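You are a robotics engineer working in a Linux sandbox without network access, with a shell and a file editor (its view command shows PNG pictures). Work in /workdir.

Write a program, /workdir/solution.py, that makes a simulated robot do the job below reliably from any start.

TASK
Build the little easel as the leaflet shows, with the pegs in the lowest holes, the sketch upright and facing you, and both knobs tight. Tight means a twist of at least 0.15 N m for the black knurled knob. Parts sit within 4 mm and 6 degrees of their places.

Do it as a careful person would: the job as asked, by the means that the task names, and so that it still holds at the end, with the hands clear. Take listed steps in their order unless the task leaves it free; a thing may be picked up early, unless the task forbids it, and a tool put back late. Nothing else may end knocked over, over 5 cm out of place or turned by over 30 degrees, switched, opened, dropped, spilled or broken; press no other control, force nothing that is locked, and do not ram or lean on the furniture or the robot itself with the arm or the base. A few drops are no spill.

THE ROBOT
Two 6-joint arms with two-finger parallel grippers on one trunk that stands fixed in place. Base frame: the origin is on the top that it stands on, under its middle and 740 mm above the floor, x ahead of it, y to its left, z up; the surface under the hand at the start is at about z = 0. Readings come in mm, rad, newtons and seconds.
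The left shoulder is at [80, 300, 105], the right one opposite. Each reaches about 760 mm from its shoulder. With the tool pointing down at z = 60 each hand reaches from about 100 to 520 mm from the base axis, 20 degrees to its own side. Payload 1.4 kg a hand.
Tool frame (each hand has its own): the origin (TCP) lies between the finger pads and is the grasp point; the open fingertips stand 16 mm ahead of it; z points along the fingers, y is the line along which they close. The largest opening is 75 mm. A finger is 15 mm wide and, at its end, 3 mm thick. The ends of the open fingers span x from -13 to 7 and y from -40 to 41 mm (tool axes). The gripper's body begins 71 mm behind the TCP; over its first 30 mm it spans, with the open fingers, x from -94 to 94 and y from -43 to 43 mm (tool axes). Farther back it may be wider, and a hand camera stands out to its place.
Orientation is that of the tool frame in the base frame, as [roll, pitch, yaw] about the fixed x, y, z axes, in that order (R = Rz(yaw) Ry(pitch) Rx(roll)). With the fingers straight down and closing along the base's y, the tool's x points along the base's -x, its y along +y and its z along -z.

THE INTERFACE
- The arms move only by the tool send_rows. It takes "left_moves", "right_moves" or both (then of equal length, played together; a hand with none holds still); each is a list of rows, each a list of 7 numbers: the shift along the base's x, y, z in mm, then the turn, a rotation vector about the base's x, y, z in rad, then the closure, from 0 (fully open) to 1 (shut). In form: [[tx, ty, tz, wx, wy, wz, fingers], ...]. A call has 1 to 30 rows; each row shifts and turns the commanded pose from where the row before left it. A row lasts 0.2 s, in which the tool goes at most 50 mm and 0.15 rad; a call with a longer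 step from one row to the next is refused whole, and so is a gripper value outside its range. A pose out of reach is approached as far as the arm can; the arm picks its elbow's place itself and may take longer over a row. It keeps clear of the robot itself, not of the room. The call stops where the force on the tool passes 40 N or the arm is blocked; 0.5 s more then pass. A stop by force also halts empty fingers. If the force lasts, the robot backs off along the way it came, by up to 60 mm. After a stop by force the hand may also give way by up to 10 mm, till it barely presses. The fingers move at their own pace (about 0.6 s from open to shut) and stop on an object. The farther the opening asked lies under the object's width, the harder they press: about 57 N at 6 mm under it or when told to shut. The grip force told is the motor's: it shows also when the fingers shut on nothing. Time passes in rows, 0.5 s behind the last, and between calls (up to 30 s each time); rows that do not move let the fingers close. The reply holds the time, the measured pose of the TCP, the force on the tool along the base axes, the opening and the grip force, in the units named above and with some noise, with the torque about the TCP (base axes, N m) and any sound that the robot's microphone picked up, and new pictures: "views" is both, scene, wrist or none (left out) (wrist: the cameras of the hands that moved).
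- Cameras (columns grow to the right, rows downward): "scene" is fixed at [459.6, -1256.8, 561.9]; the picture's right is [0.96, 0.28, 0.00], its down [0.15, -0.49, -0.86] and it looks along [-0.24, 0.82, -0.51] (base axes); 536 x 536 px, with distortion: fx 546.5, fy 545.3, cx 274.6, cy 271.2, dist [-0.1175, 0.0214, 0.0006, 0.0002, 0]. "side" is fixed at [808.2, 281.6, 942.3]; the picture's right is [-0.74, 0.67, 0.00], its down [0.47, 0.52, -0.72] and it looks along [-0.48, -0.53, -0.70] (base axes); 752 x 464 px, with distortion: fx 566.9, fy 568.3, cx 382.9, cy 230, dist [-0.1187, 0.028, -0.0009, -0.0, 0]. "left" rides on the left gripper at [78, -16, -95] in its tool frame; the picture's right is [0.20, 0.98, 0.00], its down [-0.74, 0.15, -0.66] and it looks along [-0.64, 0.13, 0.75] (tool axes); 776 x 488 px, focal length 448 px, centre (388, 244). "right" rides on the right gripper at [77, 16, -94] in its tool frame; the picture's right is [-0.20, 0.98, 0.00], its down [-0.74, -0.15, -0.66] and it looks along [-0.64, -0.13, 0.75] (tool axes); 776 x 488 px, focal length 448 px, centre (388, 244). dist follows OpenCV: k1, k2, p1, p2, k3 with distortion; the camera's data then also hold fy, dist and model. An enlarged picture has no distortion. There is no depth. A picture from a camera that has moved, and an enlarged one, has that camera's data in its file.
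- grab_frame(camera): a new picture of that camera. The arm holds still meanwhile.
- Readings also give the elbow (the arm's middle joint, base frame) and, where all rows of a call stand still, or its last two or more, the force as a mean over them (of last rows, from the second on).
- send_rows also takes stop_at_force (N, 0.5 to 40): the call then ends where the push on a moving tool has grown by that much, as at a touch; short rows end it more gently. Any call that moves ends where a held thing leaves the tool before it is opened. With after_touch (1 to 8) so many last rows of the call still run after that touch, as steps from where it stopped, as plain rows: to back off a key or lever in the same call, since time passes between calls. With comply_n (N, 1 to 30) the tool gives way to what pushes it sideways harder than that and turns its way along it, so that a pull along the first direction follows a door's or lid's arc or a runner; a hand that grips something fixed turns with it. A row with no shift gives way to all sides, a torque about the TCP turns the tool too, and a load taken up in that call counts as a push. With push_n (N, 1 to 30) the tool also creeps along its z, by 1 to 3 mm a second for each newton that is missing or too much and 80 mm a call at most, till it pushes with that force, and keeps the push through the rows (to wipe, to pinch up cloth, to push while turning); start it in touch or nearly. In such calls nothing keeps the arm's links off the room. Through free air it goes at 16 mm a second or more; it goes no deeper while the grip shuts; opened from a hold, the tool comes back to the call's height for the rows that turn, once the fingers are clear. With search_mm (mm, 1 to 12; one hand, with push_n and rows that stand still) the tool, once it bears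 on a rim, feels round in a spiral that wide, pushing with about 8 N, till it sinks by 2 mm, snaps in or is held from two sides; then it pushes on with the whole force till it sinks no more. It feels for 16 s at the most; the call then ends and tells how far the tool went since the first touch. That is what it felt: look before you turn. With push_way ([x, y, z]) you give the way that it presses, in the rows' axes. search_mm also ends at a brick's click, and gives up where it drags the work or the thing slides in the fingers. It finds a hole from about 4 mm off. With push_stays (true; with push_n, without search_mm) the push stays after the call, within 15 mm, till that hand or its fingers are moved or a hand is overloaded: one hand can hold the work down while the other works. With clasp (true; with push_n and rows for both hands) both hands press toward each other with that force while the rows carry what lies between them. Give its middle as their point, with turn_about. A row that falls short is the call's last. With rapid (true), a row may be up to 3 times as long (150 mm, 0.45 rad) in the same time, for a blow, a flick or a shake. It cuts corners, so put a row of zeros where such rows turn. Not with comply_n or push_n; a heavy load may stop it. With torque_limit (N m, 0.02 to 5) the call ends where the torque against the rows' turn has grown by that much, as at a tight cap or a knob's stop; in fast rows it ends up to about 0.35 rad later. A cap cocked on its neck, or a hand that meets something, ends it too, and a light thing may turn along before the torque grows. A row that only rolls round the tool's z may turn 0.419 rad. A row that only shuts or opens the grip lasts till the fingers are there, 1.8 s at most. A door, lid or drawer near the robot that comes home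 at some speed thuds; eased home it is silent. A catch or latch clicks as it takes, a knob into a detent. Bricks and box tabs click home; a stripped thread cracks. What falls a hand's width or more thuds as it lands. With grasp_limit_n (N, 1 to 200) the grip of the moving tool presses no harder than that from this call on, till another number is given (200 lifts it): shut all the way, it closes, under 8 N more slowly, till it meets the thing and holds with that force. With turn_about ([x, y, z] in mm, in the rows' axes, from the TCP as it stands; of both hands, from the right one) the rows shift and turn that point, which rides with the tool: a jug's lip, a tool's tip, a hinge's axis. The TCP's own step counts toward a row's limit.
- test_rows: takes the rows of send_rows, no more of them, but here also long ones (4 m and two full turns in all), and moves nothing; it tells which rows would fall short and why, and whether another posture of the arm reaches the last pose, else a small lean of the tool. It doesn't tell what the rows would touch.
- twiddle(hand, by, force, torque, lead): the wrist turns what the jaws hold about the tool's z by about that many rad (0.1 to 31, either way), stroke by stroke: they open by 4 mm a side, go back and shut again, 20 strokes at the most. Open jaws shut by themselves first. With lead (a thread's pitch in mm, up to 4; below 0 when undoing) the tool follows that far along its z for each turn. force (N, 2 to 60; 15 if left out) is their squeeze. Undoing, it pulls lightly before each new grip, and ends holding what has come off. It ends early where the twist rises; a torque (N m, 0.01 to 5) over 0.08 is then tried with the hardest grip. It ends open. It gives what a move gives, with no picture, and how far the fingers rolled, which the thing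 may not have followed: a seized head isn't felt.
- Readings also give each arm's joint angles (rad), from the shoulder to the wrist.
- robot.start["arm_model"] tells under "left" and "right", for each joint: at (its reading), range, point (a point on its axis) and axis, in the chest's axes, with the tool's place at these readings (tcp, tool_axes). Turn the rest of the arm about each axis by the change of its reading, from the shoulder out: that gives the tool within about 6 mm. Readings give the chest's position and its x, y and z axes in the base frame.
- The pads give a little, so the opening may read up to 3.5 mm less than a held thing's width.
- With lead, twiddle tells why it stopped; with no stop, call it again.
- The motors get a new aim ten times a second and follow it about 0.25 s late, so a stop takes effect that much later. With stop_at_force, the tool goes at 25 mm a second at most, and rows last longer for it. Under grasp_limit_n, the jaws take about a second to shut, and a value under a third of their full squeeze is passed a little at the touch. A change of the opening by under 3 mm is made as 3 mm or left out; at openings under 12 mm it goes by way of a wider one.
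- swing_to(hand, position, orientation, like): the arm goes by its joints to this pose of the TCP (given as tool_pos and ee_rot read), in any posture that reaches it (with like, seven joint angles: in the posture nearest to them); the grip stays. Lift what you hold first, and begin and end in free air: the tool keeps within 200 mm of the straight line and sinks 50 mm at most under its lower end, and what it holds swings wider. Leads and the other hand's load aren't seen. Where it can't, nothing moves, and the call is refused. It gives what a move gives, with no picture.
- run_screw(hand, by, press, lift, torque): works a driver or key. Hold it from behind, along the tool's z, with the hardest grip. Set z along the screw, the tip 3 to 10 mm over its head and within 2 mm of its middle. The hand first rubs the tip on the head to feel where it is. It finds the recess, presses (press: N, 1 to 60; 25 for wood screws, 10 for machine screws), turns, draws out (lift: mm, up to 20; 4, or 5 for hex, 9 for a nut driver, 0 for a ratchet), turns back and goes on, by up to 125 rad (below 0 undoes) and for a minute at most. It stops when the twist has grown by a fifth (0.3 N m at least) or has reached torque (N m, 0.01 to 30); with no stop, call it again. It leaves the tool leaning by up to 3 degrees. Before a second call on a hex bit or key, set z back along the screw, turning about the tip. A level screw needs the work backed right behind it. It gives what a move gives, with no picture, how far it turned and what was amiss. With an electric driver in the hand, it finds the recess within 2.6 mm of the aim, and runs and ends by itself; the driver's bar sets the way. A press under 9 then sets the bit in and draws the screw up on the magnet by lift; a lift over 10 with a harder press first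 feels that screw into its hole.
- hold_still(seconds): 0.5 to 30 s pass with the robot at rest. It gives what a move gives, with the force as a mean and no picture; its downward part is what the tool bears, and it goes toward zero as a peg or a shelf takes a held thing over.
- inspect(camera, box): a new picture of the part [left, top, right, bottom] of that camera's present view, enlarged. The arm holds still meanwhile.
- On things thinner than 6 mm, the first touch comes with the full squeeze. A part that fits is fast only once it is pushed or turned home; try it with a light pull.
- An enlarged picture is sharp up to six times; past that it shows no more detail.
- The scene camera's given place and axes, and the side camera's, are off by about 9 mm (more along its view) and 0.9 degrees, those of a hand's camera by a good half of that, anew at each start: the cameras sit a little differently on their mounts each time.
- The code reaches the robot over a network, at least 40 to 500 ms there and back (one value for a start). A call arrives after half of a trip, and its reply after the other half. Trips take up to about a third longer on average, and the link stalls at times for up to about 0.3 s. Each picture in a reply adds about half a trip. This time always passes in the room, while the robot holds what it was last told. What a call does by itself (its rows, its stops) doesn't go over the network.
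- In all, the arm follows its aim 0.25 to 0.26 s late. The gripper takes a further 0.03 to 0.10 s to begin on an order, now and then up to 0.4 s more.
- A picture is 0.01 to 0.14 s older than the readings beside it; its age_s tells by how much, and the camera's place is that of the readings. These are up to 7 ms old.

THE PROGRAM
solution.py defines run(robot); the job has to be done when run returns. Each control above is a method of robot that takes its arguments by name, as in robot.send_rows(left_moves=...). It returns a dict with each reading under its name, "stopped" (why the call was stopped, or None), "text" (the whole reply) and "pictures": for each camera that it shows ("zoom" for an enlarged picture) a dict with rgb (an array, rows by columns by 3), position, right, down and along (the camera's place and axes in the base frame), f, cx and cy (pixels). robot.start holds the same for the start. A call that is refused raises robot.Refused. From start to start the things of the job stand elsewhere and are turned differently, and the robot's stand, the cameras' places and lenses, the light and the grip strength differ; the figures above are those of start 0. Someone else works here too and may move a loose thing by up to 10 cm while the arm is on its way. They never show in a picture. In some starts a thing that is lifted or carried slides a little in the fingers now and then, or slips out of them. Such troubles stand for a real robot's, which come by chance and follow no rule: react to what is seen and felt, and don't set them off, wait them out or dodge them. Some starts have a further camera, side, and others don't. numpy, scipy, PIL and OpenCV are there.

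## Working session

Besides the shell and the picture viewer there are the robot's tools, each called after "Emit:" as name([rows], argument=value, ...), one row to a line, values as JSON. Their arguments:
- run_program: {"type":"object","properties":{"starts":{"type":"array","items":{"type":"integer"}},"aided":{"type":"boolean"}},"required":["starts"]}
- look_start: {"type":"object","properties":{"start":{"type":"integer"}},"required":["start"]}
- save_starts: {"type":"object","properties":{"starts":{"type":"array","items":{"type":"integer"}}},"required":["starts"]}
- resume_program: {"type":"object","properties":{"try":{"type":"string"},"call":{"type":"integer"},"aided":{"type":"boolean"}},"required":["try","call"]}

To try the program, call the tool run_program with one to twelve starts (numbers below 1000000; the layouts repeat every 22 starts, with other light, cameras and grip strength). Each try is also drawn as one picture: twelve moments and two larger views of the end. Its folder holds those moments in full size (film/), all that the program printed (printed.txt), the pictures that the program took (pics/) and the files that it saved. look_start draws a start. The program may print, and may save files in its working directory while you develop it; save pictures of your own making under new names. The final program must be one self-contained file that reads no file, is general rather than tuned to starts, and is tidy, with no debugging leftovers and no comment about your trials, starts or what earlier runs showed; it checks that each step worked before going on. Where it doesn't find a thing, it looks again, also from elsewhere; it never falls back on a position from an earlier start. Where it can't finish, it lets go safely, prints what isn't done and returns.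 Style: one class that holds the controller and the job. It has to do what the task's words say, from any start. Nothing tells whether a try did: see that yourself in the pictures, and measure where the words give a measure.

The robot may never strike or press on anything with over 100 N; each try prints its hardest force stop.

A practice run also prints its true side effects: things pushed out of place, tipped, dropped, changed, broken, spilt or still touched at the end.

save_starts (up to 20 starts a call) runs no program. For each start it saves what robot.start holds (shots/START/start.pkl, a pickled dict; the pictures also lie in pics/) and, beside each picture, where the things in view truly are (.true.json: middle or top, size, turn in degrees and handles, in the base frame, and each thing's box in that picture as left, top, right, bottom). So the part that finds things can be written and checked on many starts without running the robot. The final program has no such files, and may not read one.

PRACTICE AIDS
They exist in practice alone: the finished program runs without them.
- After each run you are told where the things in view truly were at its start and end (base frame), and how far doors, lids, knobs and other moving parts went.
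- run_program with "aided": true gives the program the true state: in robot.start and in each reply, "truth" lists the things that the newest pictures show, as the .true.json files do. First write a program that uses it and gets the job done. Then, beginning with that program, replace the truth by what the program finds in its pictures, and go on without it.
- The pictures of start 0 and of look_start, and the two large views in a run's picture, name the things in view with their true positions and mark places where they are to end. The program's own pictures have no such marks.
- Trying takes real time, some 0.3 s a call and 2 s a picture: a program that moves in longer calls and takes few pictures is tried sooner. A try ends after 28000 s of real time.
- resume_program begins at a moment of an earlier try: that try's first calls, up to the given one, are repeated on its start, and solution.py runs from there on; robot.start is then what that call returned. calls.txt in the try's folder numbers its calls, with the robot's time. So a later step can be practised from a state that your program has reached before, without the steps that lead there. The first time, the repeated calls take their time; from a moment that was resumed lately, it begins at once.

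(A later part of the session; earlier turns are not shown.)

```bash
cd /workdir && cat runs/034_start130/printed.txt; tail -40 runs/034_start130/calls.txt | cut -c1-200; sed -n 1440,1500p solution.py; sed -n 1885,1950p solution.py; sed -n 2225,2291p solution.py
```

```text
setback: the peg 2 does not go in
the peg 1 is not in its place
1165 2315.0 s send_rows
1166 2315.3 s grab_frame
1167 2316.6 s inspect
1168 2318.1 s inspect
1169 2322.0 s send_rows
1170 2322.3 s grab_frame
1171 2324.9 s send_rows
1172 2326.2 s send_rows
1173 2329.1 s send_rows
1174 2331.1 s send_rows
1175 2331.6 s grab_frame
1176 2332.8 s inspect
1177 2334.3 s inspect
1178 2337.3 s send_rows
1179 2337.7 s grab_frame
1180 2341.0 s inspect
1181 2342.4 s inspect
1182 2345.6 s send_rows
1183 2346.0 s grab_frame
1184 2349.4 s send_rows
1185 2350.7 s send_rows
1186 2353.3 s send_rows
1187 2355.4 s send_rows
1188 2355.8 s grab_frame
1189 2357.2 s inspect
1190 2358.7 s inspect
1191 2366.9 s send_rows
1192 2367.2 s grab_frame
1193 2369.2 s inspect
1194 2370.5 s inspect
1195 2375.7 s send_rows
1196 2376.1 s grab_frame
1197 2379.2 s send_rows
1198 2380.6 s send_rows
1199 2383.2 s send_rows
1200 2385.2 s send_rows
1201 2385.7 s grab_frame
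1202 2387.1 s inspect
1203 2388.7 s inspect
1204 2394.3 s send_rows
        """Looks at a part with every camera; gives the shares of its edges that they show."""
        names = self.company(name)
        looks = [self.look(names)] + [self.look(names, camera, self.outline(name)) for camera in self.fixed]
        return [shares[name] for shares in looks if name in shares]

    def confirm(self, name):
        """Looks at a part from up to three sides. It is lost if they show that it is not there."""
        shares = []
        for _ in range(3):
            self.loosen(name, 0.5)
            toward = Z + np.r_[self.random.normal(size=2), 0] * (1 if self.parent[name] or name in STOWED else 0.3)
            self.withdraw()
            self.travel(self.viewpoint(self.outline(name), toward, [name]), 35)
            shares += self.regard(name)
            if max(shares, default=0) > 0.75:
                return
        if max(shares, default=1) < SEEN and not self.pinned(name):
            self.lost[name] = self.outline(name).mean(0)
            if name not in ("sketch", "plinth"):
                self.believe(name, None, UNSEEN, np.ones(6))
            raise Setback(f"the {name} is not where it should be")

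    def lose(self, name):
        self.lost[name] = self.outline(name).mean(0)
        raise Setback(f"the {name} is not where it was")

    def miss(self, looks):
        """Gives up for lost a loose thing that these looks clearly do not show, nor a closer one."""
        for name in PARTS:
            best = max((shares[name] for shares in looks if name in shares), default=1)
            if best < 0.4 and self.parent[name] is None and name not in ("holder", "leaflet") and not self.retrying:
                if not any(self.look([name], camera, self.outline(name)).get(name, 0) > 0.7 for camera in self.fixed):
                    self.lose(name)

    def review(self):
        """Checks with the fixed cameras that the loose things still lie where they did."""
        points = np.concatenate([self.outline(name) for name in ["plinth"] + ORDER])
        self.miss([self.look(self.known(), camera, points) for camera in self.fixed])

    def locate(self):
        """Seeks what is lost, ever less strictly: round where it was, and all over the table."""
        for pan, self.lenience in ((0, 0), (35, 0), (0, 0.05), (14, 0.05), (-14, 0.1), (0, 0.16), (45, 0.16)):
            self.pursue()
            if set(self.lost) - {"leaflet"}:
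                self.survey(pan)
        if set(self.lost) - {"leaflet"}:
            raise Failure(f"nowhere to be seen: {', '.join(self.lost)}")

    # ------------------------------------------------------------ planning

    def mounted(self, name):
        return self.parent[name] == HOSTS[name] and name not in self.lost

    def pinned(self, name):
        """Whether a part is on, and held there by one that came later."""
        return self.mounted(name) and any(self.mounted(other) for other in PINNED_BY.get(name, ()))

    def seat(self, name):
        """Where a part belongs, going by the parts that carry it."""
        if name in BARS:
            level = np.clip(self.pose(name)[2, 3], SEATS[name][2, 3], 225)
        G[:, :3] = np.concatenate([R, (point - touch - np.outer(ahead.max(1) - touch @ way, way))[:, :, None]], axis=2)
        poses = np.stack([T @ frame(6 * way * (end is None)) @ G, T @ frame(-10 * way) @ G @ shift(z=-25),
                          shift(z=-sag) @ T @ frame(-2 * sag * way) @ G], axis=1)
        cost = 2 * (1 - R[:, :, 2] @ way) + 0.15 * np.abs(joints(T @ G) - self.angles()).sum(1)
        if end is not None:
            cost = self.strain((end @ G)[:, None], cost=cost)
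        best = np.argsort(self.strain(poses, cost=cost))[:150 if end is None else 500]
        cost = self.strain(poses[best], self.obstacles([name]), 0, cost[best])
        if end is not None:
            # The wrist gives under the push, so that the hand comes nearer to the easel than its tips do.
            leads = np.array([np.eye(4), frame(24 * way),
                              frame(14 * way + 10 * cross(way, Z)), frame(14 * way - 10 * cross(way, Z))])
            cost = self.strain(end @ leads @ G[best, None], self.obstacles([name], self.carrying(end)), 0, cost)
        if not np.isfinite(cost.min()):
            raise Setback(f"the fingertips cannot get at the {name}")
        return G[best[cost.argmin()]]

    def approach(self, name, G, way):
        """Brings the shut fingertips to just short of their place on a part."""
        self.withdraw()
        if self.width > 3 and self.grip(0) > 3:
            raise Setback("something is between the fingers")
        self.travel(self.pose(name) @ frame(-10 * way) @ G @ shift(z=-25))
        self.look(self.company(name))
        self.go(self.pose(name) @ frame(-6 * way) @ G, 10)
        self.settle(self.pose(name) @ frame(-6 * way) @ G, 2, 1, 16 * Z)

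    def nudge(self, name, point, way, depth):
        """Pushes a point of a part that far along a way, both given in the part's axes."""
        G = self.poke(name, point, way)
        self.approach(name, G, way)
        T = self.pose(name)
        self.follow([T @ G, pressing(T @ frame(depth * way) @ G, apply(T, point), T[:3, :3] @ way, 2)], 2.5)
        self.follow([T @ frame(-10 * way) @ G @ shift(z=-25)], 10)
        self.jolt()
        self.loosen(name)

    def press_peg(self, name):
        """Pushes a peg under the ledge to its seat, more briskly each time that the easel gives way instead."""
        point, home = X + 55 * Z, inv(self.pose(HOSTS[name])) @ self.seat(name)
        self.believe(name, HOSTS[name], home, spread([0.5, 0.5, 5], 1.5))
        G = shift(z=-5) @ self.poke(name, point + 5 * Z, -Z, sag=5)
        self.approach(name, shift(z=12) @ G, -Z)
        for pace, depth in ((4, 7), (12, 8), (22, 9)):
            T = self.seat(name)
            self.follow([pressing(T @ G, apply(T, point), -T[:3, 2], depth)], pace, rest=2)
            self.loosen("plinth", 0.5)
            self.sight_easel()
            left = apply(inv(self.seat(name)) @ self.pose("hand") @ inv(G), point)[2] - point[2]
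            self.go(self.seat(name) @ shift(z=18) @ G, 8)
            if left < 2 or self.floor_room("plinth", self.pose("plinth")[None])[0] < -5:
                break
        self.go(self.pose("hand") @ shift(z=-25))
        self.believe(name, HOSTS[name], home @ shift(z=max(left, 0)), spread([0.5, 0.5, 3], 1.5))

    def reseat(self, name):
        """Puts a peg home for good, since it may creep out while the easel is handled, and looks at it from the side."""
        self.current = name
        for _ in range(2):
            self.press_peg(name)
            self.behold(self.outline(name), self.pose("plinth")[:3, :3] @ [1, np.sign(SEATS[name][1, 3]), 0.5], [name])
            if self.off_seat(name)[2] < 3:
                return self.reseated.add(name)
            if self.floor_room("plinth", self.pose("plinth")[None])[0] < 0:
                return

    def recover(self):
        """Gets the hand clear after a setback and finds out how things stand."""
        self.retrying = True
        self.send([], 1)
        for name in self.load()[:1]:
            if name == "plinth":
                T = self.pose(name)
                self.grip(self.width + 8)
                self.lay(name, flat(*T[:2, 3], heading(T)), 8, 5)
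            elif self.width < WIDTHS[kind(name)] - 4.5:
                self.lost[name] = self.outline(name).mean(0)
                if np.hypot(*self.off_seat(name)[:2]) < 15:
                    self.believe(name, HOSTS[name], inv(self.pose(HOSTS[name])) @ self.seat(name), spread([2, 2, 5], 2))
                else:
                    self.lay(name, self.origin if name == "sketch" else UNSEEN, 3, 3)
            elif self.engaged(name):
                return self.release(name)
            else:
                self.loosen(name)
                self.go(shift(z=20) @ self.pose("hand") @ shift(z=-10))
        if not self.load():
            self.grip(min(self.width + 8, 75))
            self.withdraw()
        self.locate()
        self.jolt()
        self.confirm("plinth")
        if self.current and not self.load():
            self.confirm(self.current)

    def undone(self):
        return ([f"the {name} is not in its place" for name in ORDER
                 if not (self.mounted(name) and self.sits(name)) or name in set(PEGS) - self.reseated]
                + [f"the {name} is not tight" for name in KNOBS if name not in self.tight]
                + ["the sketch does not face the robot"] * bool(abs(self.askew(self.pose("plinth"))) > 40))

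    def retreat(self):
        """Puts back what the hand holds, and takes the hand away from the work."""
        if self.parent["plinth"] == "hand":
            self.grip(self.width + 8)
            self.attach("plinth", None)
        for name in self.load()[:1]:
            self.put_down(name, self.origin)
        self.withdraw()
        self.travel(chain(SURVEY[0])[6], 35)

    def run(self):
        self.robot.send_rows(left_moves=[[0.0] * 6 + [1.0]])  # shut, the idle hand leaves more room
        for attempt in range(16):
            try:
                if attempt:
                    self.recover()
                self.work()
                break
            except (Setback, ValueError, self.robot.Refused) as setback:
                print(f"setback: {setback}")
            except Failure as failure:
                print(failure)
                break
        try:
            self.retreat()
        except (Setback, ValueError, self.robot.Refused) as setback:
            print(f"setback: {setback}")
        print("; ".join(self.undone()) or "the easel is built")


def run(robot):
    EaselBuilder(robot).run()
```

View /workdir/runs/034_start119/film.png

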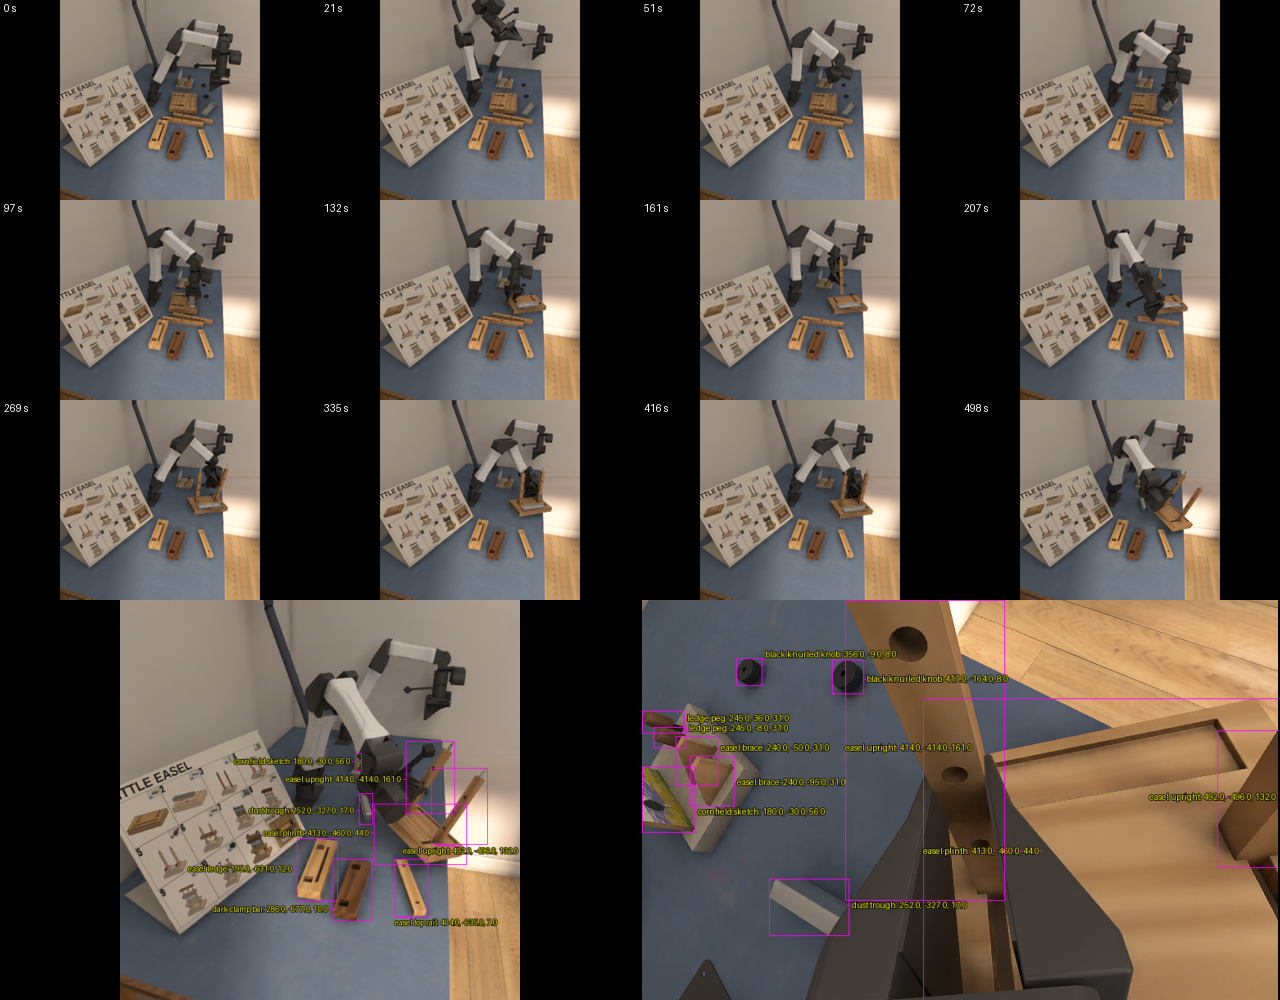

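View /workdir/runs/034_start130/film.png

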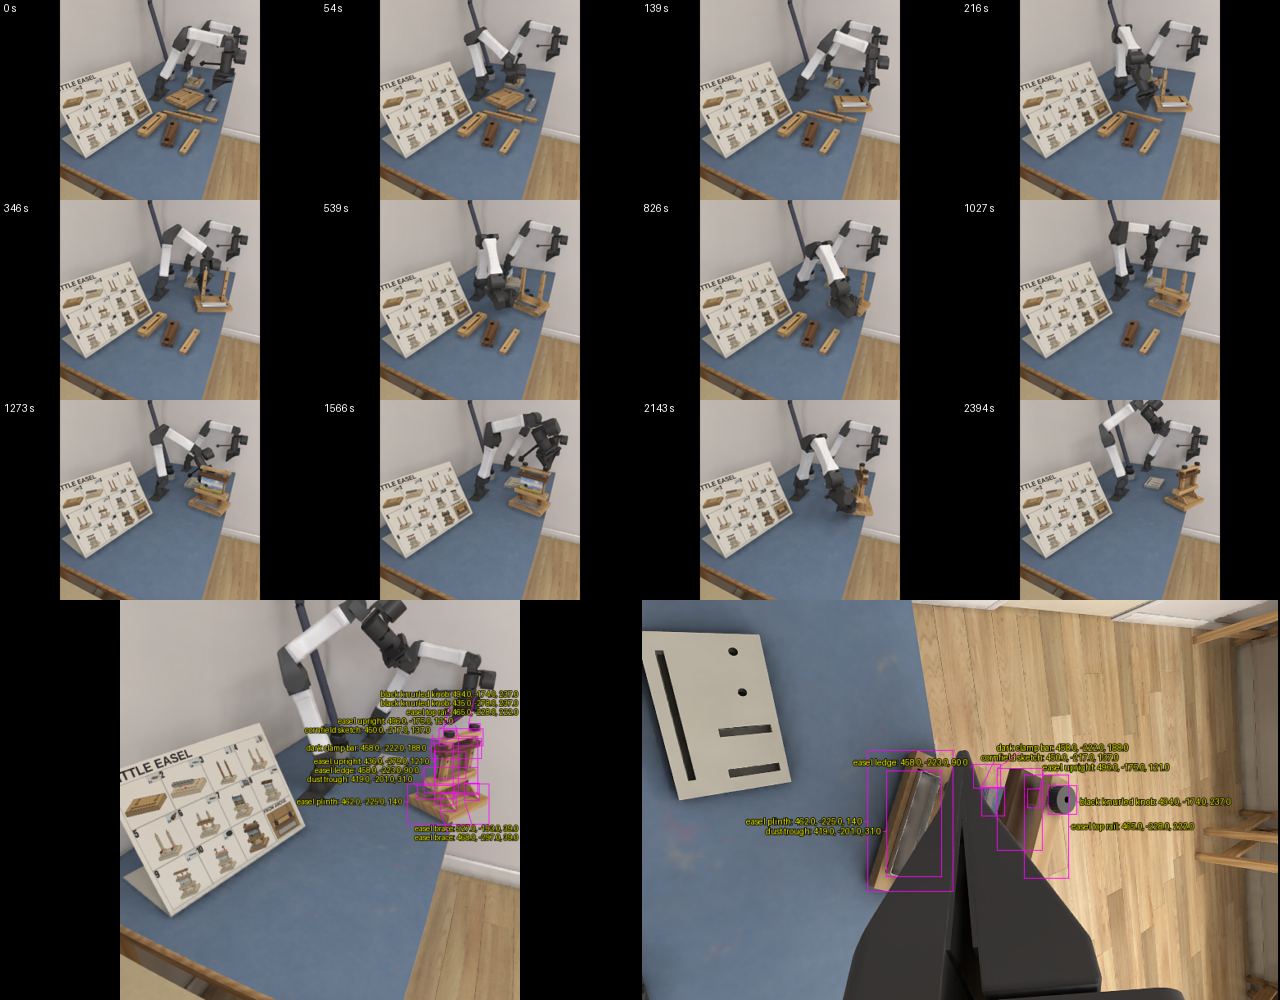

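View /workdir/runs/034_start123/film.png

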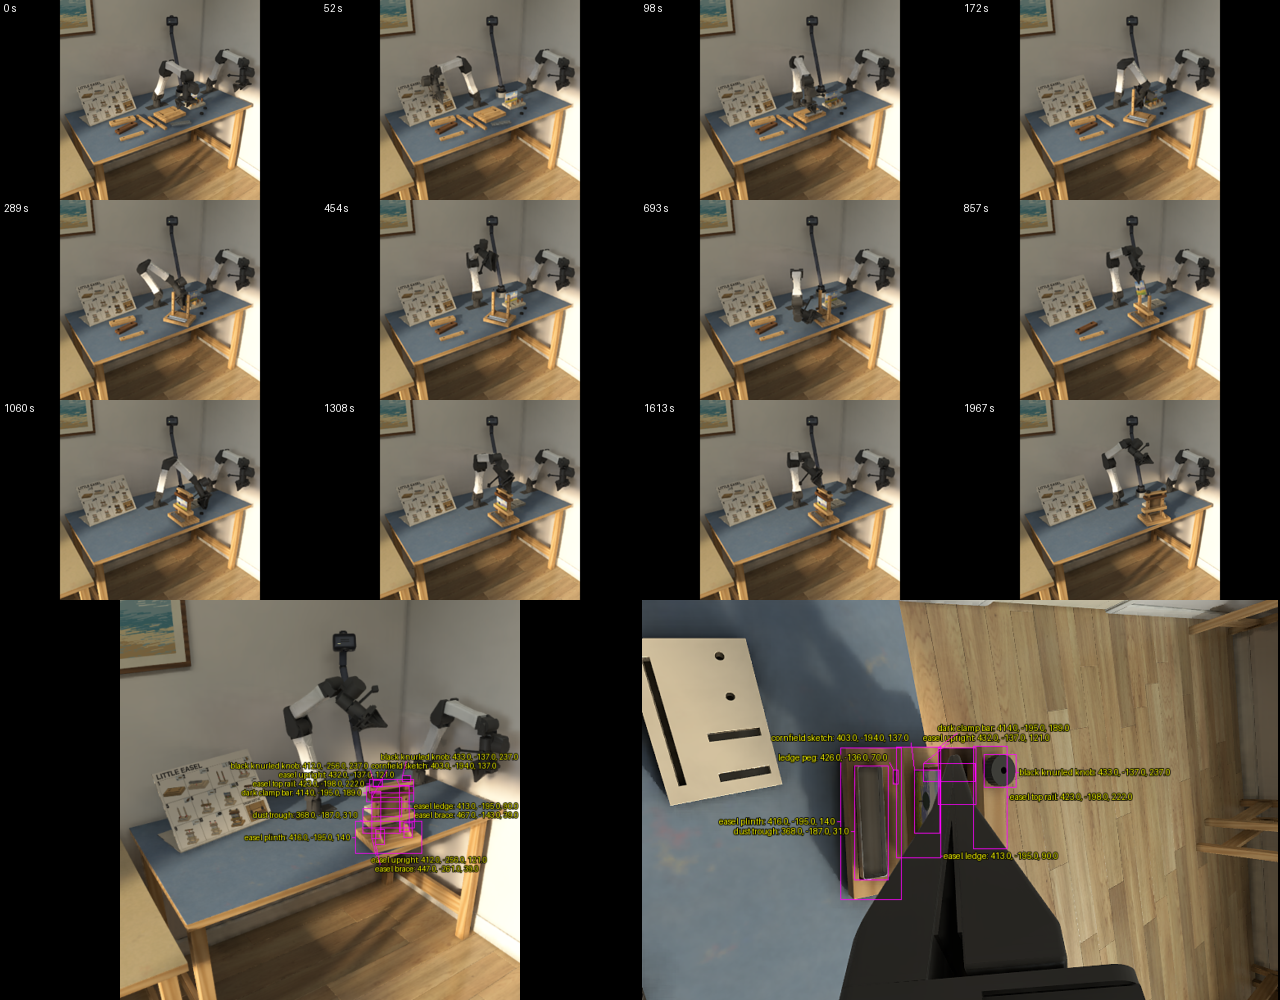

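View /workdir/runs/034_start124/film.png

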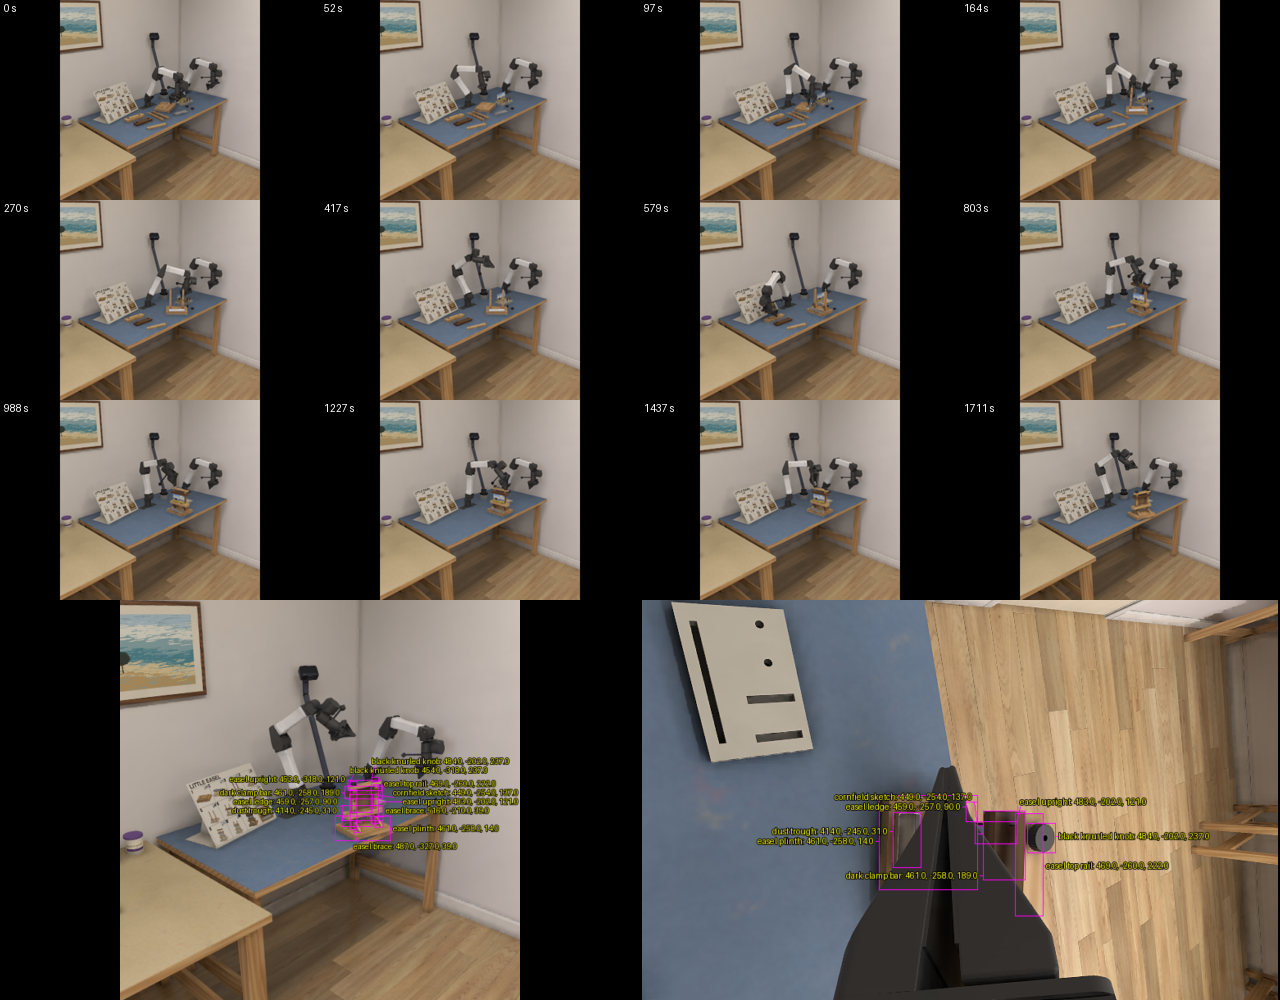

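```bash
cd /workdir && sed -n 95,291p runs/034_start119/calls.txt | awk '{printf "%s ", $0; if (NR%4==0) print ""}' | cut -c1-220; ls runs/034_start119; grep -n "HOSTS\[" job.py core.py | cut -c1-170; grep -n "def engaged" -A 14 job.py; grep -n "def release" -A 22 job.py; grep -n "def insert" -A 60 job.py; grep -n "def work" -A 32 job.py | tail -36
```

```text
95 169.7 s inspect 96 170.5 s inspect 97 175.2 s send_rows 98 175.6 s grab_frame 
99 177.1 s send_rows 100 180.6 s send_rows 101 181.0 s grab_frame 102 182.6 s send_rows 
103 184.7 s send_rows 104 186.4 s send_rows 105 186.8 s grab_frame 106 187.6 s inspect 
107 188.3 s inspect 108 196.0 s send_rows 109 200.1 s send_rows 110 200.5 s grab_frame 
111 202.9 s send_rows 112 203.3 s grab_frame 113 206.1 s send_rows 114 207.4 s send_rows 
115 208.7 s send_rows 116 210.0 s send_rows 117 211.1 s send_rows 118 212.4 s send_rows 
119 214.2 s send_rows 120 221.3 s send_rows 121 223.2 s send_rows 122 223.5 s grab_frame 
123 224.3 s inspect 124 225.2 s inspect 125 228.3 s send_rows 126 228.7 s grab_frame 
127 229.6 s inspect 128 230.6 s inspect 129 238.2 s send_rows 130 239.7 s send_rows 
131 240.0 s grab_frame 132 242.5 s send_rows 133 242.9 s grab_frame 134 245.0 s send_rows 
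135 246.3 s send_rows 136 248.4 s send_rows 137 255.5 s send_rows 138 257.6 s send_rows 
139 258.0 s grab_frame 140 258.8 s inspect 141 259.8 s inspect 142 262.3 s send_rows 
143 264.2 s send_rows 144 265.7 s send_rows 145 267.4 s send_rows 146 268.9 s send_rows 
147 269.3 s grab_frame 148 270.2 s inspect 149 271.1 s inspect 150 273.4 s send_rows 
151 274.9 s send_rows 152 275.2 s grab_frame 153 277.7 s send_rows 154 279.0 s send_rows 
155 279.4 s grab_frame 156 281.4 s send_rows 157 284.9 s send_rows 158 285.3 s grab_frame 
159 286.8 s send_rows 160 288.7 s send_rows 161 290.4 s send_rows 162 291.9 s send_rows 
163 293.2 s send_rows 164 293.6 s grab_frame 165 294.5 s inspect 166 295.7 s inspect 
167 297.7 s send_rows 168 299.2 s send_rows 169 299.6 s grab_frame 170 301.5 s send_rows 
171 302.9 s send_rows 172 303.3 s grab_frame 173 305.2 s send_rows 174 310.7 s send_rows 
175 311.1 s grab_frame 176 313.0 s send_rows 177 314.9 s send_rows 178 316.6 s send_rows 
179 317.9 s send_rows 180 319.2 s send_rows 181 319.6 s grab_frame 182 320.5 s inspect 
183 321.5 s inspect 184 323.4 s send_rows 185 324.7 s send_rows 186 325.1 s grab_frame 
187 326.8 s send_rows 188 328.2 s send_rows 189 328.6 s grab_frame 190 330.6 s send_rows 
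191 335.2 s send_rows 192 335.6 s grab_frame 193 338.1 s send_rows 194 340.0 s send_rows 
195 341.3 s send_rows 196 342.6 s send_rows 197 343.0 s grab_frame 198 343.8 s inspect 
199 344.9 s inspect 200 346.8 s send_rows 201 348.1 s send_rows 202 348.5 s grab_frame 
203 350.6 s send_rows 204 352.2 s send_rows 205 352.6 s grab_frame 206 354.4 s send_rows 
207 358.3 s send_rows 208 358.7 s grab_frame 209 360.8 s send_rows 210 362.5 s send_rows 
211 363.8 s send_rows 212 365.1 s send_rows 213 365.5 s grab_frame 214 366.5 s inspect 
215 367.9 s inspect 216 370.0 s send_rows 217 371.3 s send_rows 218 371.7 s grab_frame 
219 373.4 s send_rows 220 374.5 s send_rows 221 374.9 s grab_frame 222 376.6 s send_rows 
223 381.1 s send_rows 224 381.5 s grab_frame 225 383.1 s send_rows 226 385.0 s send_rows 
227 386.7 s send_rows 228 388.0 s send_rows 229 389.3 s send_rows 230 389.7 s grab_frame 
231 390.6 s inspect 232 391.7 s inspect 233 393.6 s send_rows 234 394.9 s send_rows 
235 395.3 s grab_frame 236 397.0 s send_rows 237 398.6 s send_rows 238 398.9 s grab_frame 
239 400.7 s send_rows 240 404.4 s send_rows 241 404.8 s grab_frame 242 406.9 s send_rows 
243 408.7 s send_rows 244 410.0 s send_rows 245 411.3 s send_rows 246 411.7 s grab_frame 
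247 412.5 s inspect 248 414.0 s inspect 249 416.0 s send_rows 250 417.3 s send_rows 
251 417.7 s grab_frame 252 419.5 s send_rows 253 420.6 s send_rows 254 421.0 s grab_frame 
255 422.9 s send_rows 256 427.6 s send_rows 257 428.0 s grab_frame 258 430.6 s send_rows 
259 432.4 s send_rows 260 433.9 s send_rows 261 435.2 s send_rows 262 435.6 s grab_frame 
263 436.9 s inspect 264 437.9 s inspect 265 439.9 s send_rows 266 441.3 s send_rows 
267 441.7 s grab_frame 268 443.6 s send_rows 269 445.6 s send_rows 270 446.0 s grab_frame 
271 448.0 s send_rows 272 452.4 s send_rows 273 452.8 s grab_frame 274 454.9 s send_rows 
275 456.0 s send_rows 276 457.5 s send_rows 277 459.4 s send_rows 278 463.0 s send_rows 
279 463.4 s grab_frame 280 464.9 s inspect 281 466.4 s inspect 282 471.4 s send_rows 
283 471.8 s grab_frame 284 473.1 s inspect 285 474.6 s inspect 286 483.5 s send_rows 
287 490.4 s send_rows 288 494.7 s send_rows 289 495.1 s grab_frame 290 496.3 s inspect 
291 497.2 s inspect 
calls.txt
film
film.png
pics
printed.txt
solution.py
job.py:129:        return self.parent[name] == HOSTS[name] and name not in self.lost
job.py:141:        T = self.pose(HOSTS[name]) @ inv(SEATS.get(HOSTS[name], np.eye(4))) @ SEATS[name]
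job.py:474:        T = inv(self.pose(HOSTS[name])) @ self.seat(name) @ shift(z=left / 2)
job.py:478:        self.believe(name, HOSTS[name], T, spread([1, 1, 2 + left / 2], 1.5))
job.py:568:        point, home = X + 55 * Z, inv(self.pose(HOSTS[name])) @ self.seat(name)
job.py:569:        self.believe(name, HOSTS[name], home, spread([0.5, 0.5, 5], 1.5))
job.py:583:        self.believe(name, HOSTS[name], home @ shift(z=max(left, 0)), spread([0.5, 0.5, 3], 1.5))
job.py:887:                    self.believe(name, HOSTS[name], inv(self.pose(HOSTS[name])) @ self.seat(name), spread([2, 2, 5], 2))
356:    def engaged(self, name):
357-        """Whether a part has found its way in."""
358-        off, lead = self.off_seat(name), LEADS[kind(name)]
359-        higher_end = off[2] + max(abs(np.radians(off[3])) * lead.corner[1] - 2, 0)
360-        inside = lead.entry - (lead.rise + depth_of(lead)) / 2 - higher_end
361-        return higher_end > -8 and inside > 0 and np.hypot(*off[:2]) < np.clip(2.5 + inside / 3, 4, 8)
362-
363-    def sits(self, name):
364-        """Whether a part is home. A small one that was seen there may seem further off once later parts hide it."""
365-        off = self.off_seat(name) / (4 if name in self.settled else 1)
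366-        return off[2] < (2 if kind(name) == "peg" else 2.8) and np.hypot(*off[:2]) < 3.5 and np.hypot(*off[3:5]) < 6
367-
368-    def look_at_seat(self, name, all_round=False, slip=0.05):
369-        """Looks at the held part and at where it goes, with the hand's camera or with all."""
370-        top = self.seat(name) @ shift(z=np.clip(self.off_seat(name)[2], 0, LEADS[kind(name)].entry))
471:    def release(self, name):
472-        """Lets go of a part in its seat and sees whether it stays there."""
473-        left = max(self.off_seat(name)[2], 0)
474-        T = inv(self.pose(HOSTS[name])) @ self.seat(name) @ shift(z=left / 2)
475-        if kind(name) != "peg":
476-            self.relax()
477-        self.grip(WIDTHS[kind(name)] + 10)
478-        self.believe(name, HOSTS[name], T, spread([1, 1, 2 + left / 2], 1.5))
479-        self.jolt()
480-        self.go(self.pose("hand") @ shift(z=-40))
481-        if max(self.regard(name), default=0) < 0.75:
482-            self.confirm(name)
483-
484-    def mount_part(self, name):
485-        self.settled.discard(name)
486-        self.fetch(name)
487-        if name in KNOBS:
488-            span, start = self.sweep(name, inv(self.local[name]))
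489-            self.attach(name, "hand", turn(Z, -start))
490-        if not self.engaged(name):
491-            self.insert(name)
492-        self.push_home(name)
493-        if not self.engaged(name):
437:    def insert(self, name):
438-        """Leads the held part into its seat."""
439-        lead = LEADS[kind(name)]
440-        ways = [lead_in(name, (x, y)) for x in lead.sides for y in WAYS]
441-        tools = self.seat(name) @ np.array([[way[0][0], way[-3][0]] for way in ways]) @ inv(self.local[name])
442-        cost = self.strain(tools, self.obstacles(), self.width)
443-        if not np.isfinite(cost.min()):
444-            cost = self.strain(tools)
445-        if not np.isfinite(cost.min()) and kind(name) not in ("peg", "sketch"):
446-            self.spot = self.origin
447-            raise Setback(f"the {name} lies askew in the fingers")
448-        if lead.rise:
449-            cost += [20 * (way[0][2] @ inv(self.local[name])[:3, 2] < 0) for way in ways]
450-        ways = [ways[i] for i in np.argsort(cost) if cost[i] <= cost.min() + 10]
451-        self.log("ways", cost)
452-        above = self.seat(name) @ shift(z=lead.clear + 14) @ ways[0][0][0]
453-        self.travel(self.holding(name, above))
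454-        self.look_at_seat(name, True, 0.25)
455-        if lead.clear:
456-            self.settle(self.holding(name, self.seat(name) @ shift(z=lead.clear + 8) @ ways[0][0][0]), 2, 2,
457-                        self.local[name][:3, 3])
458-        for attempt in range(8):
459-            aside = shift(*self.random.normal(size=2) * min(attempt / 3, 1))
460-            way = [(aside @ pose, depth, point) for pose, depth, point in ways[attempt % len(ways)]]
461-            self.hover(name, way[0][0])
462-            self.lead(name, way[1:], 2.5)
463-            self.look_at_seat(name, bool(lead.rise), 0.15)
464-            self.log("led in", name, self.off_seat(name))
465-            if self.engaged(name):
466-                return
467-            self.relax()
468-            self.follow([self.holding(name, self.seat(name) @ shift(z=lead.entry + 5))], 6)
469-        raise Setback(f"the {name} does not go in")
470-
471-    def release(self, name):
472-        """Lets go of a part in its seat and sees whether it stays there."""
473-        left = max(self.off_seat(name)[2], 0)
474-        T = inv(self.pose(HOSTS[name])) @ self.seat(name) @ shift(z=left / 2)
475-        if kind(name) != "peg":
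476-            self.relax()
477-        self.grip(WIDTHS[kind(name)] + 10)
478-        self.believe(name, HOSTS[name], T, spread([1, 1, 2 + left / 2], 1.5))
479-        self.jolt()
480-        self.go(self.pose("hand") @ shift(z=-40))
481-        if max(self.regard(name), default=0) < 0.75:
482-            self.confirm(name)
483-
484-    def mount_part(self, name):
485-        self.settled.discard(name)
486-        self.fetch(name)
487-        if name in KNOBS:
488-            span, start = self.sweep(name, inv(self.local[name]))
489-            self.attach(name, "hand", turn(Z, -start))
490-        if not self.engaged(name):
491-            self.insert(name)
492-        self.push_home(name)
493-        if not self.engaged(name):
494-            raise Setback(f"the {name} has come out again")
495-        if name in KNOBS:
496-            self.swing(name, inv(self.local[name]), 0, -span, 8)
497-        self.release(name)
694-        start = np.array([*now[:2, 3], goal[2] + wrap(heading(now) - goal[2] - 60) + 60])
695-        share, ways = np.linspace(0, 1, 21)[:, None], []
--
854:    def work(self):
855-        """Goes through all that is not done yet."""
856-        self.locate()
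857-        if not self.calibrated:
858-            self.calibrate()
859-        for name in ORDER:
860-            self.secure(name)
861-        for name in KNOBS:
862-            if name not in self.tight:
863-                self.tighten(name)
864-        self.face_robot()
865-        for name in PEGS:
866-            if name not in self.reseated:
867-                self.reseat(name)
868-        self.jolt()
869-        for side in (1, -1):
870-            self.behold(np.r_[self.outline("plinth"), self.outline("rail")],
871-                        self.pose("plinth")[:3, :3] @ [1, side, 1], self.load("plinth"))
872-        for name in ORDER:
873-            self.secure(name)
874-
875-    def recover(self):
876-        """Gets the hand clear after a setback and finds out how things stand."""
877-        self.retrying = True
878-        self.send([], 1)
879-        for name in self.load()[:1]:
880-            if name == "plinth":
881-                T = self.pose(name)
882-                self.grip(self.width + 8)
883-                self.lay(name, flat(*T[:2, 3], heading(T)), 8, 5)
884-            elif self.width < WIDTHS[kind(name)] - 4.5:
885-                self.lost[name] = self.outline(name).mean(0)
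886-                if np.hypot(*self.off_seat(name)[:2]) < 15:
```

```bash
cd /workdir && grep -n "fingers missed" -B 22 -A 8 job.py | sed -n 1,110p; grep -n "def check_hold" -A 14 job.py core.py; grep -n "def put_down" -A 30 job.py; grep -n "def send" -A 42 core.py
```

```text
263-        goal = self.pose(name) @ G
264-        mm, degrees = gap(self.pose("hand"), goal)
265-        if mm < 45 and self.pose("hand")[:3, 1] @ goal[:3, 1] > 0.98 and self.width > width + 3:
266-            self.aim = self.reading
267-            self.follow([between(self.pose("hand"), goal, share)
268-                         for share in np.linspace(0, 1, int(max(mm, degrees) / 5) + 2)[1:]])
269-            self.look(self.company(name))
270-        else:
271-            self.withdraw()
272-            self.spread_to(width + spare)
273-            self.travel(self.short_of(goal, 45))
274-            self.expect(name, self.known(), SEEN if self.retrying or self.parent[name] else 0.75)
275-            nearer = self.pose(name) @ G @ shift(z=-22)
276-            self.go(nearer if self.slack(joints(nearer)) > 0 else between(self.pose("hand"), self.pose(name) @ G, 0.5))
277-            self.expect(name, self.company(name))
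278-            if spare < 10:
279-                self.settle(self.pose(name) @ G @ shift(z=-12), 0.9, 4)
280-            self.go(self.pose(name) @ G, 8)
281-        self.settle(self.pose(name) @ G, 1.3)
282-
283-    def shut(self, name, width):
284-        if not -4.5 < self.grip(0, 25 if width == WIDTHS["trough"] else 200) - width < 2:
285:            raise Setback(f"the fingers missed the {name}")
286-
287-    def take(self, name, G, roll, turned):
288-        """Takes a part, which then lies flat between the pads, and lifts it."""
289-        self.reach(name, roll @ G, held_width(name, G), 14 + gap(roll, np.eye(4))[1] / 5)
290-        self.shut(name, held_width(name, G))
291-        self.origin = self.pose(name) @ turned
292-        self.local[name] = self.local[name] @ roll
293-        self.attach(name, "hand")
--
599-    def sweep(self, name, G):
600-        """The widest swing round a knob that the tool can make in a grasp: how wide, and where it starts."""
601-        angles = np.arange(0, 360, 4)
602-        q = joints(np.array([[self.seat(name) @ turn(Z, angle) @ shift(z=up) @ G for up in (-THREAD, 5)] for angle in angles]))
603-        free = (self.clearance(q[:, 0], self.obstacles([name]), 42, far=8.0) > 3.5) & (self.slack(q).min(1) > 5)
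604-        length, last = max((np.argmin(np.r_[np.roll(free[::-1], -i), False]), -i) for i in range(len(free)))
605-        if length < 6:
606-            raise Setback(f"the wrist cannot turn the {name}")
607-        return 4 * (length - 1), angles[last - 1]
608-
609-    def swing(self, name, G, start, end, pace, **options):
610-        """Swings the tool round a knob's axis, from one angle to another, once the fingers are where they are to be."""
611-        T = self.seat(name) @ shift(z=self.off_seat(name)[2])
612-        angles = np.linspace(start, end, int(abs(end - start) / pace) + 2)
613-        return self.send([self.aim] + [self.as_read(T @ turn(Z, angle) @ G) for angle in angles[1:]], 21, **options)
614-
615-    def stroke(self, name, G, start, end, pace):
616-        """Grips a knob and turns it; tells whether it resisted."""
617-        before = self.pose("rail")
618-        self.spread_to(0)
619-        stopped = self.swing(name, G, start, end, pace, torque_limit=0.22)
620-        if not -4.5 < self.width - WIDTHS["knob"] < 2:
621:            raise Setback(f"the fingers missed the {name}")
622-        self.local[name] = self.local[name] @ shift(z=(end - start) / 360 * (self.off_seat(name)[2] > -THREAD))
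623-        self.loosen(name, 0.2)
624-        self.log("stroke", name, start, end, stopped, round(self.off_seat(name)[2] + THREAD, 2))
625-        if stopped or pace < 8:
626-            A = adjoint(self.relation("plinth", name)[0])[:, 5] * 0.12
627-            self.cover[self.slot["plinth"], self.slot["plinth"]] += np.outer(A, A)
628-            self.jolt()
629-            self.look(self.company(name))
job.py:307:    def check_hold(self, name, slip):
job.py-308-        """Allows for a slip of the held part."""
job.py-309-        if self.width < WIDTHS[kind(name)] - 4.5:
job.py-310-            raise Setback(f"the {name} has slipped out")
job.py-311-        self.loosen(name, slip)
job.py-312-
job.py-313-    def withdraw(self):
job.py-314-        """Draws the open fingers back while they are near anything, or round it."""
job.py-315-        for _ in range(2):
job.py-316-            T = self.pose("hand")
job.py-317-            goals = [T @ shift(z=-35), T @ shift(z=-55), shift(z=25) @ T @ shift(z=-35), shift(z=45) @ T]
job.py-318-            q = joints(np.array([between(T, goal, share) for goal in goals for share in np.linspace(0, 1, 6)]))
job.py-319-            room = np.minimum(*(self.clearance(q, self.obstacles(), width, self.carried(), 15.0) for width in (0, self.width)))
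job.py-320-            room = np.where(self.slack(q) > min(self.slack(q[0]), 0) - 1, room, -20).reshape(len(goals), -1)
job.py-321-            merit = room[:, -1] - room[0, 0] + 3 * (room.min(1) - room[0, 0]) - [0, 1, 3, 5]
326:    def put_down(self, name, spot):
327-        self.travel(self.holding(name, shift(z=25) @ spot))
328-        self.check_hold(name, 0.25)
329-        self.miss([self.look(self.known())])
330-        self.go(self.holding(name, shift(z=3) @ spot))
331-        self.settle(self.holding(name, shift(z=3) @ spot), 1.5, 1)
332-        self.follow([self.holding(name, shift(z=-2) @ spot)], 3)
333-        T = self.pose(name)
334-        self.relax()
335-        self.grip(held_width(name, inv(self.local[name])) + 10)
336-        self.lay(name, shift(*(T - spot)[:2, 3]) @ spot, 2, 2)
337-        self.look(self.company(name))
338-
339-    def fetch(self, name):
340-        """Gets a part into the hand so that it can be brought to its seat."""
341-        for _ in range(3):
342-            if self.parent[name] != "hand":
343-                *hold, self.spot = self.plan(name)
344-                self.take(name, *hold)
345-            if self.spot is None:
346-                return
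347-            self.put_down(name, self.spot)
348-        raise Setback(f"the {name} cannot be taken as its seat needs")
349-
350-    # ------------------------------------------------------------ fitting
351-
352-    def off_seat(self, name):
353-        d = untwist(inv(self.seat(name)) @ self.pose(name))
354-        return np.r_[d[:3], np.degrees(d[3:])]
355-
356-    def engaged(self, name):
559:    def send(self, poses, pace, rest=1, **options):
560-        """Moves the aim through these poses, by no more than the pace in mm a row; tells why it was stopped."""
561-        rows, before = [], self.reading
562-        for pose in poses:
563-            step = np.r_[pose[:3, 3] - self.aim[:3, 3], rotvec(pose @ inv(self.aim))]
564-            count = int(max(np.linalg.norm(step[:3]) / pace, np.linalg.norm(step[3:]) / min(0.14, pace / 150))) + 1
565-            rows += [[*map(float, step / count), self.closure]] * count
566-            self.aim = pose
567-        rows += [[0.0] * 6 + [self.closure]] * rest
568-        for first in range(0, len(rows), 30):
569-            reply = self.note(self.robot.send_rows(right_moves=rows[first:first + 30], **options))
570-            if reply["stopped"] or "out of reach" in reply["text"]:
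571-                self.aim = self.reading
572-                break
573-        self.shake(before)
574-        return reply["stopped"]
575-
576-    def travel(self, T, margin=22.0):
577-        """Goes to a pose by a free way."""
578-        if self.slack(joints(T)) < -2:
579-            raise Setback("a pose is out of the arm's reach")
580-        self.relax(25)
581-        nodes = self.route(joints(T), margin)
582-        q = np.concatenate([np.linspace(a, b, 10) for a, b in zip(nodes, nodes[1:])])
583-        F = chain(q)[:, 6]
584-        length = np.r_[0, np.cumsum([max(np.multiply(gap(A, B), (1, 6))) for A, B in zip(F, F[1:])])]
585-        share = np.linspace(0, 1, int(length[-1] / (26 if self.load() else 36)) + 3)[1:]
586-        places = length[-1] * (share - np.sin(2 * np.pi * share) / 14)
587-        poses = [self.as_read(T) for T in chain(np.array([np.interp(places, length, column) for column in q.T]).T)[:, 6]]
588-        self.aim = self.reading
589-        stopped = self.send(poses, 48)
590-        if stopped or gap(self.reading, poses[-1])[0] > 30:
591-            raise Setback(f"the arm did not get there: {stopped or 'it is out of reach'}")
592-
593-    def follow(self, poses, pace=15.0, **options):
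594-        """Aims through these poses, whatever the tool may touch."""
595-        return self.send([self.as_read(T) for T in poses], pace, **options)
596-
597-    def go(self, T, pace=15.0):
598-        """Goes straight to a pose from where the tool hangs free, as far as the joints allow."""
599-        self.relax(25)
600-        self.aim = self.reading
601-        poses = np.array([between(self.pose("hand"), T, share) for share in np.linspace(0, 1, 9)])
```

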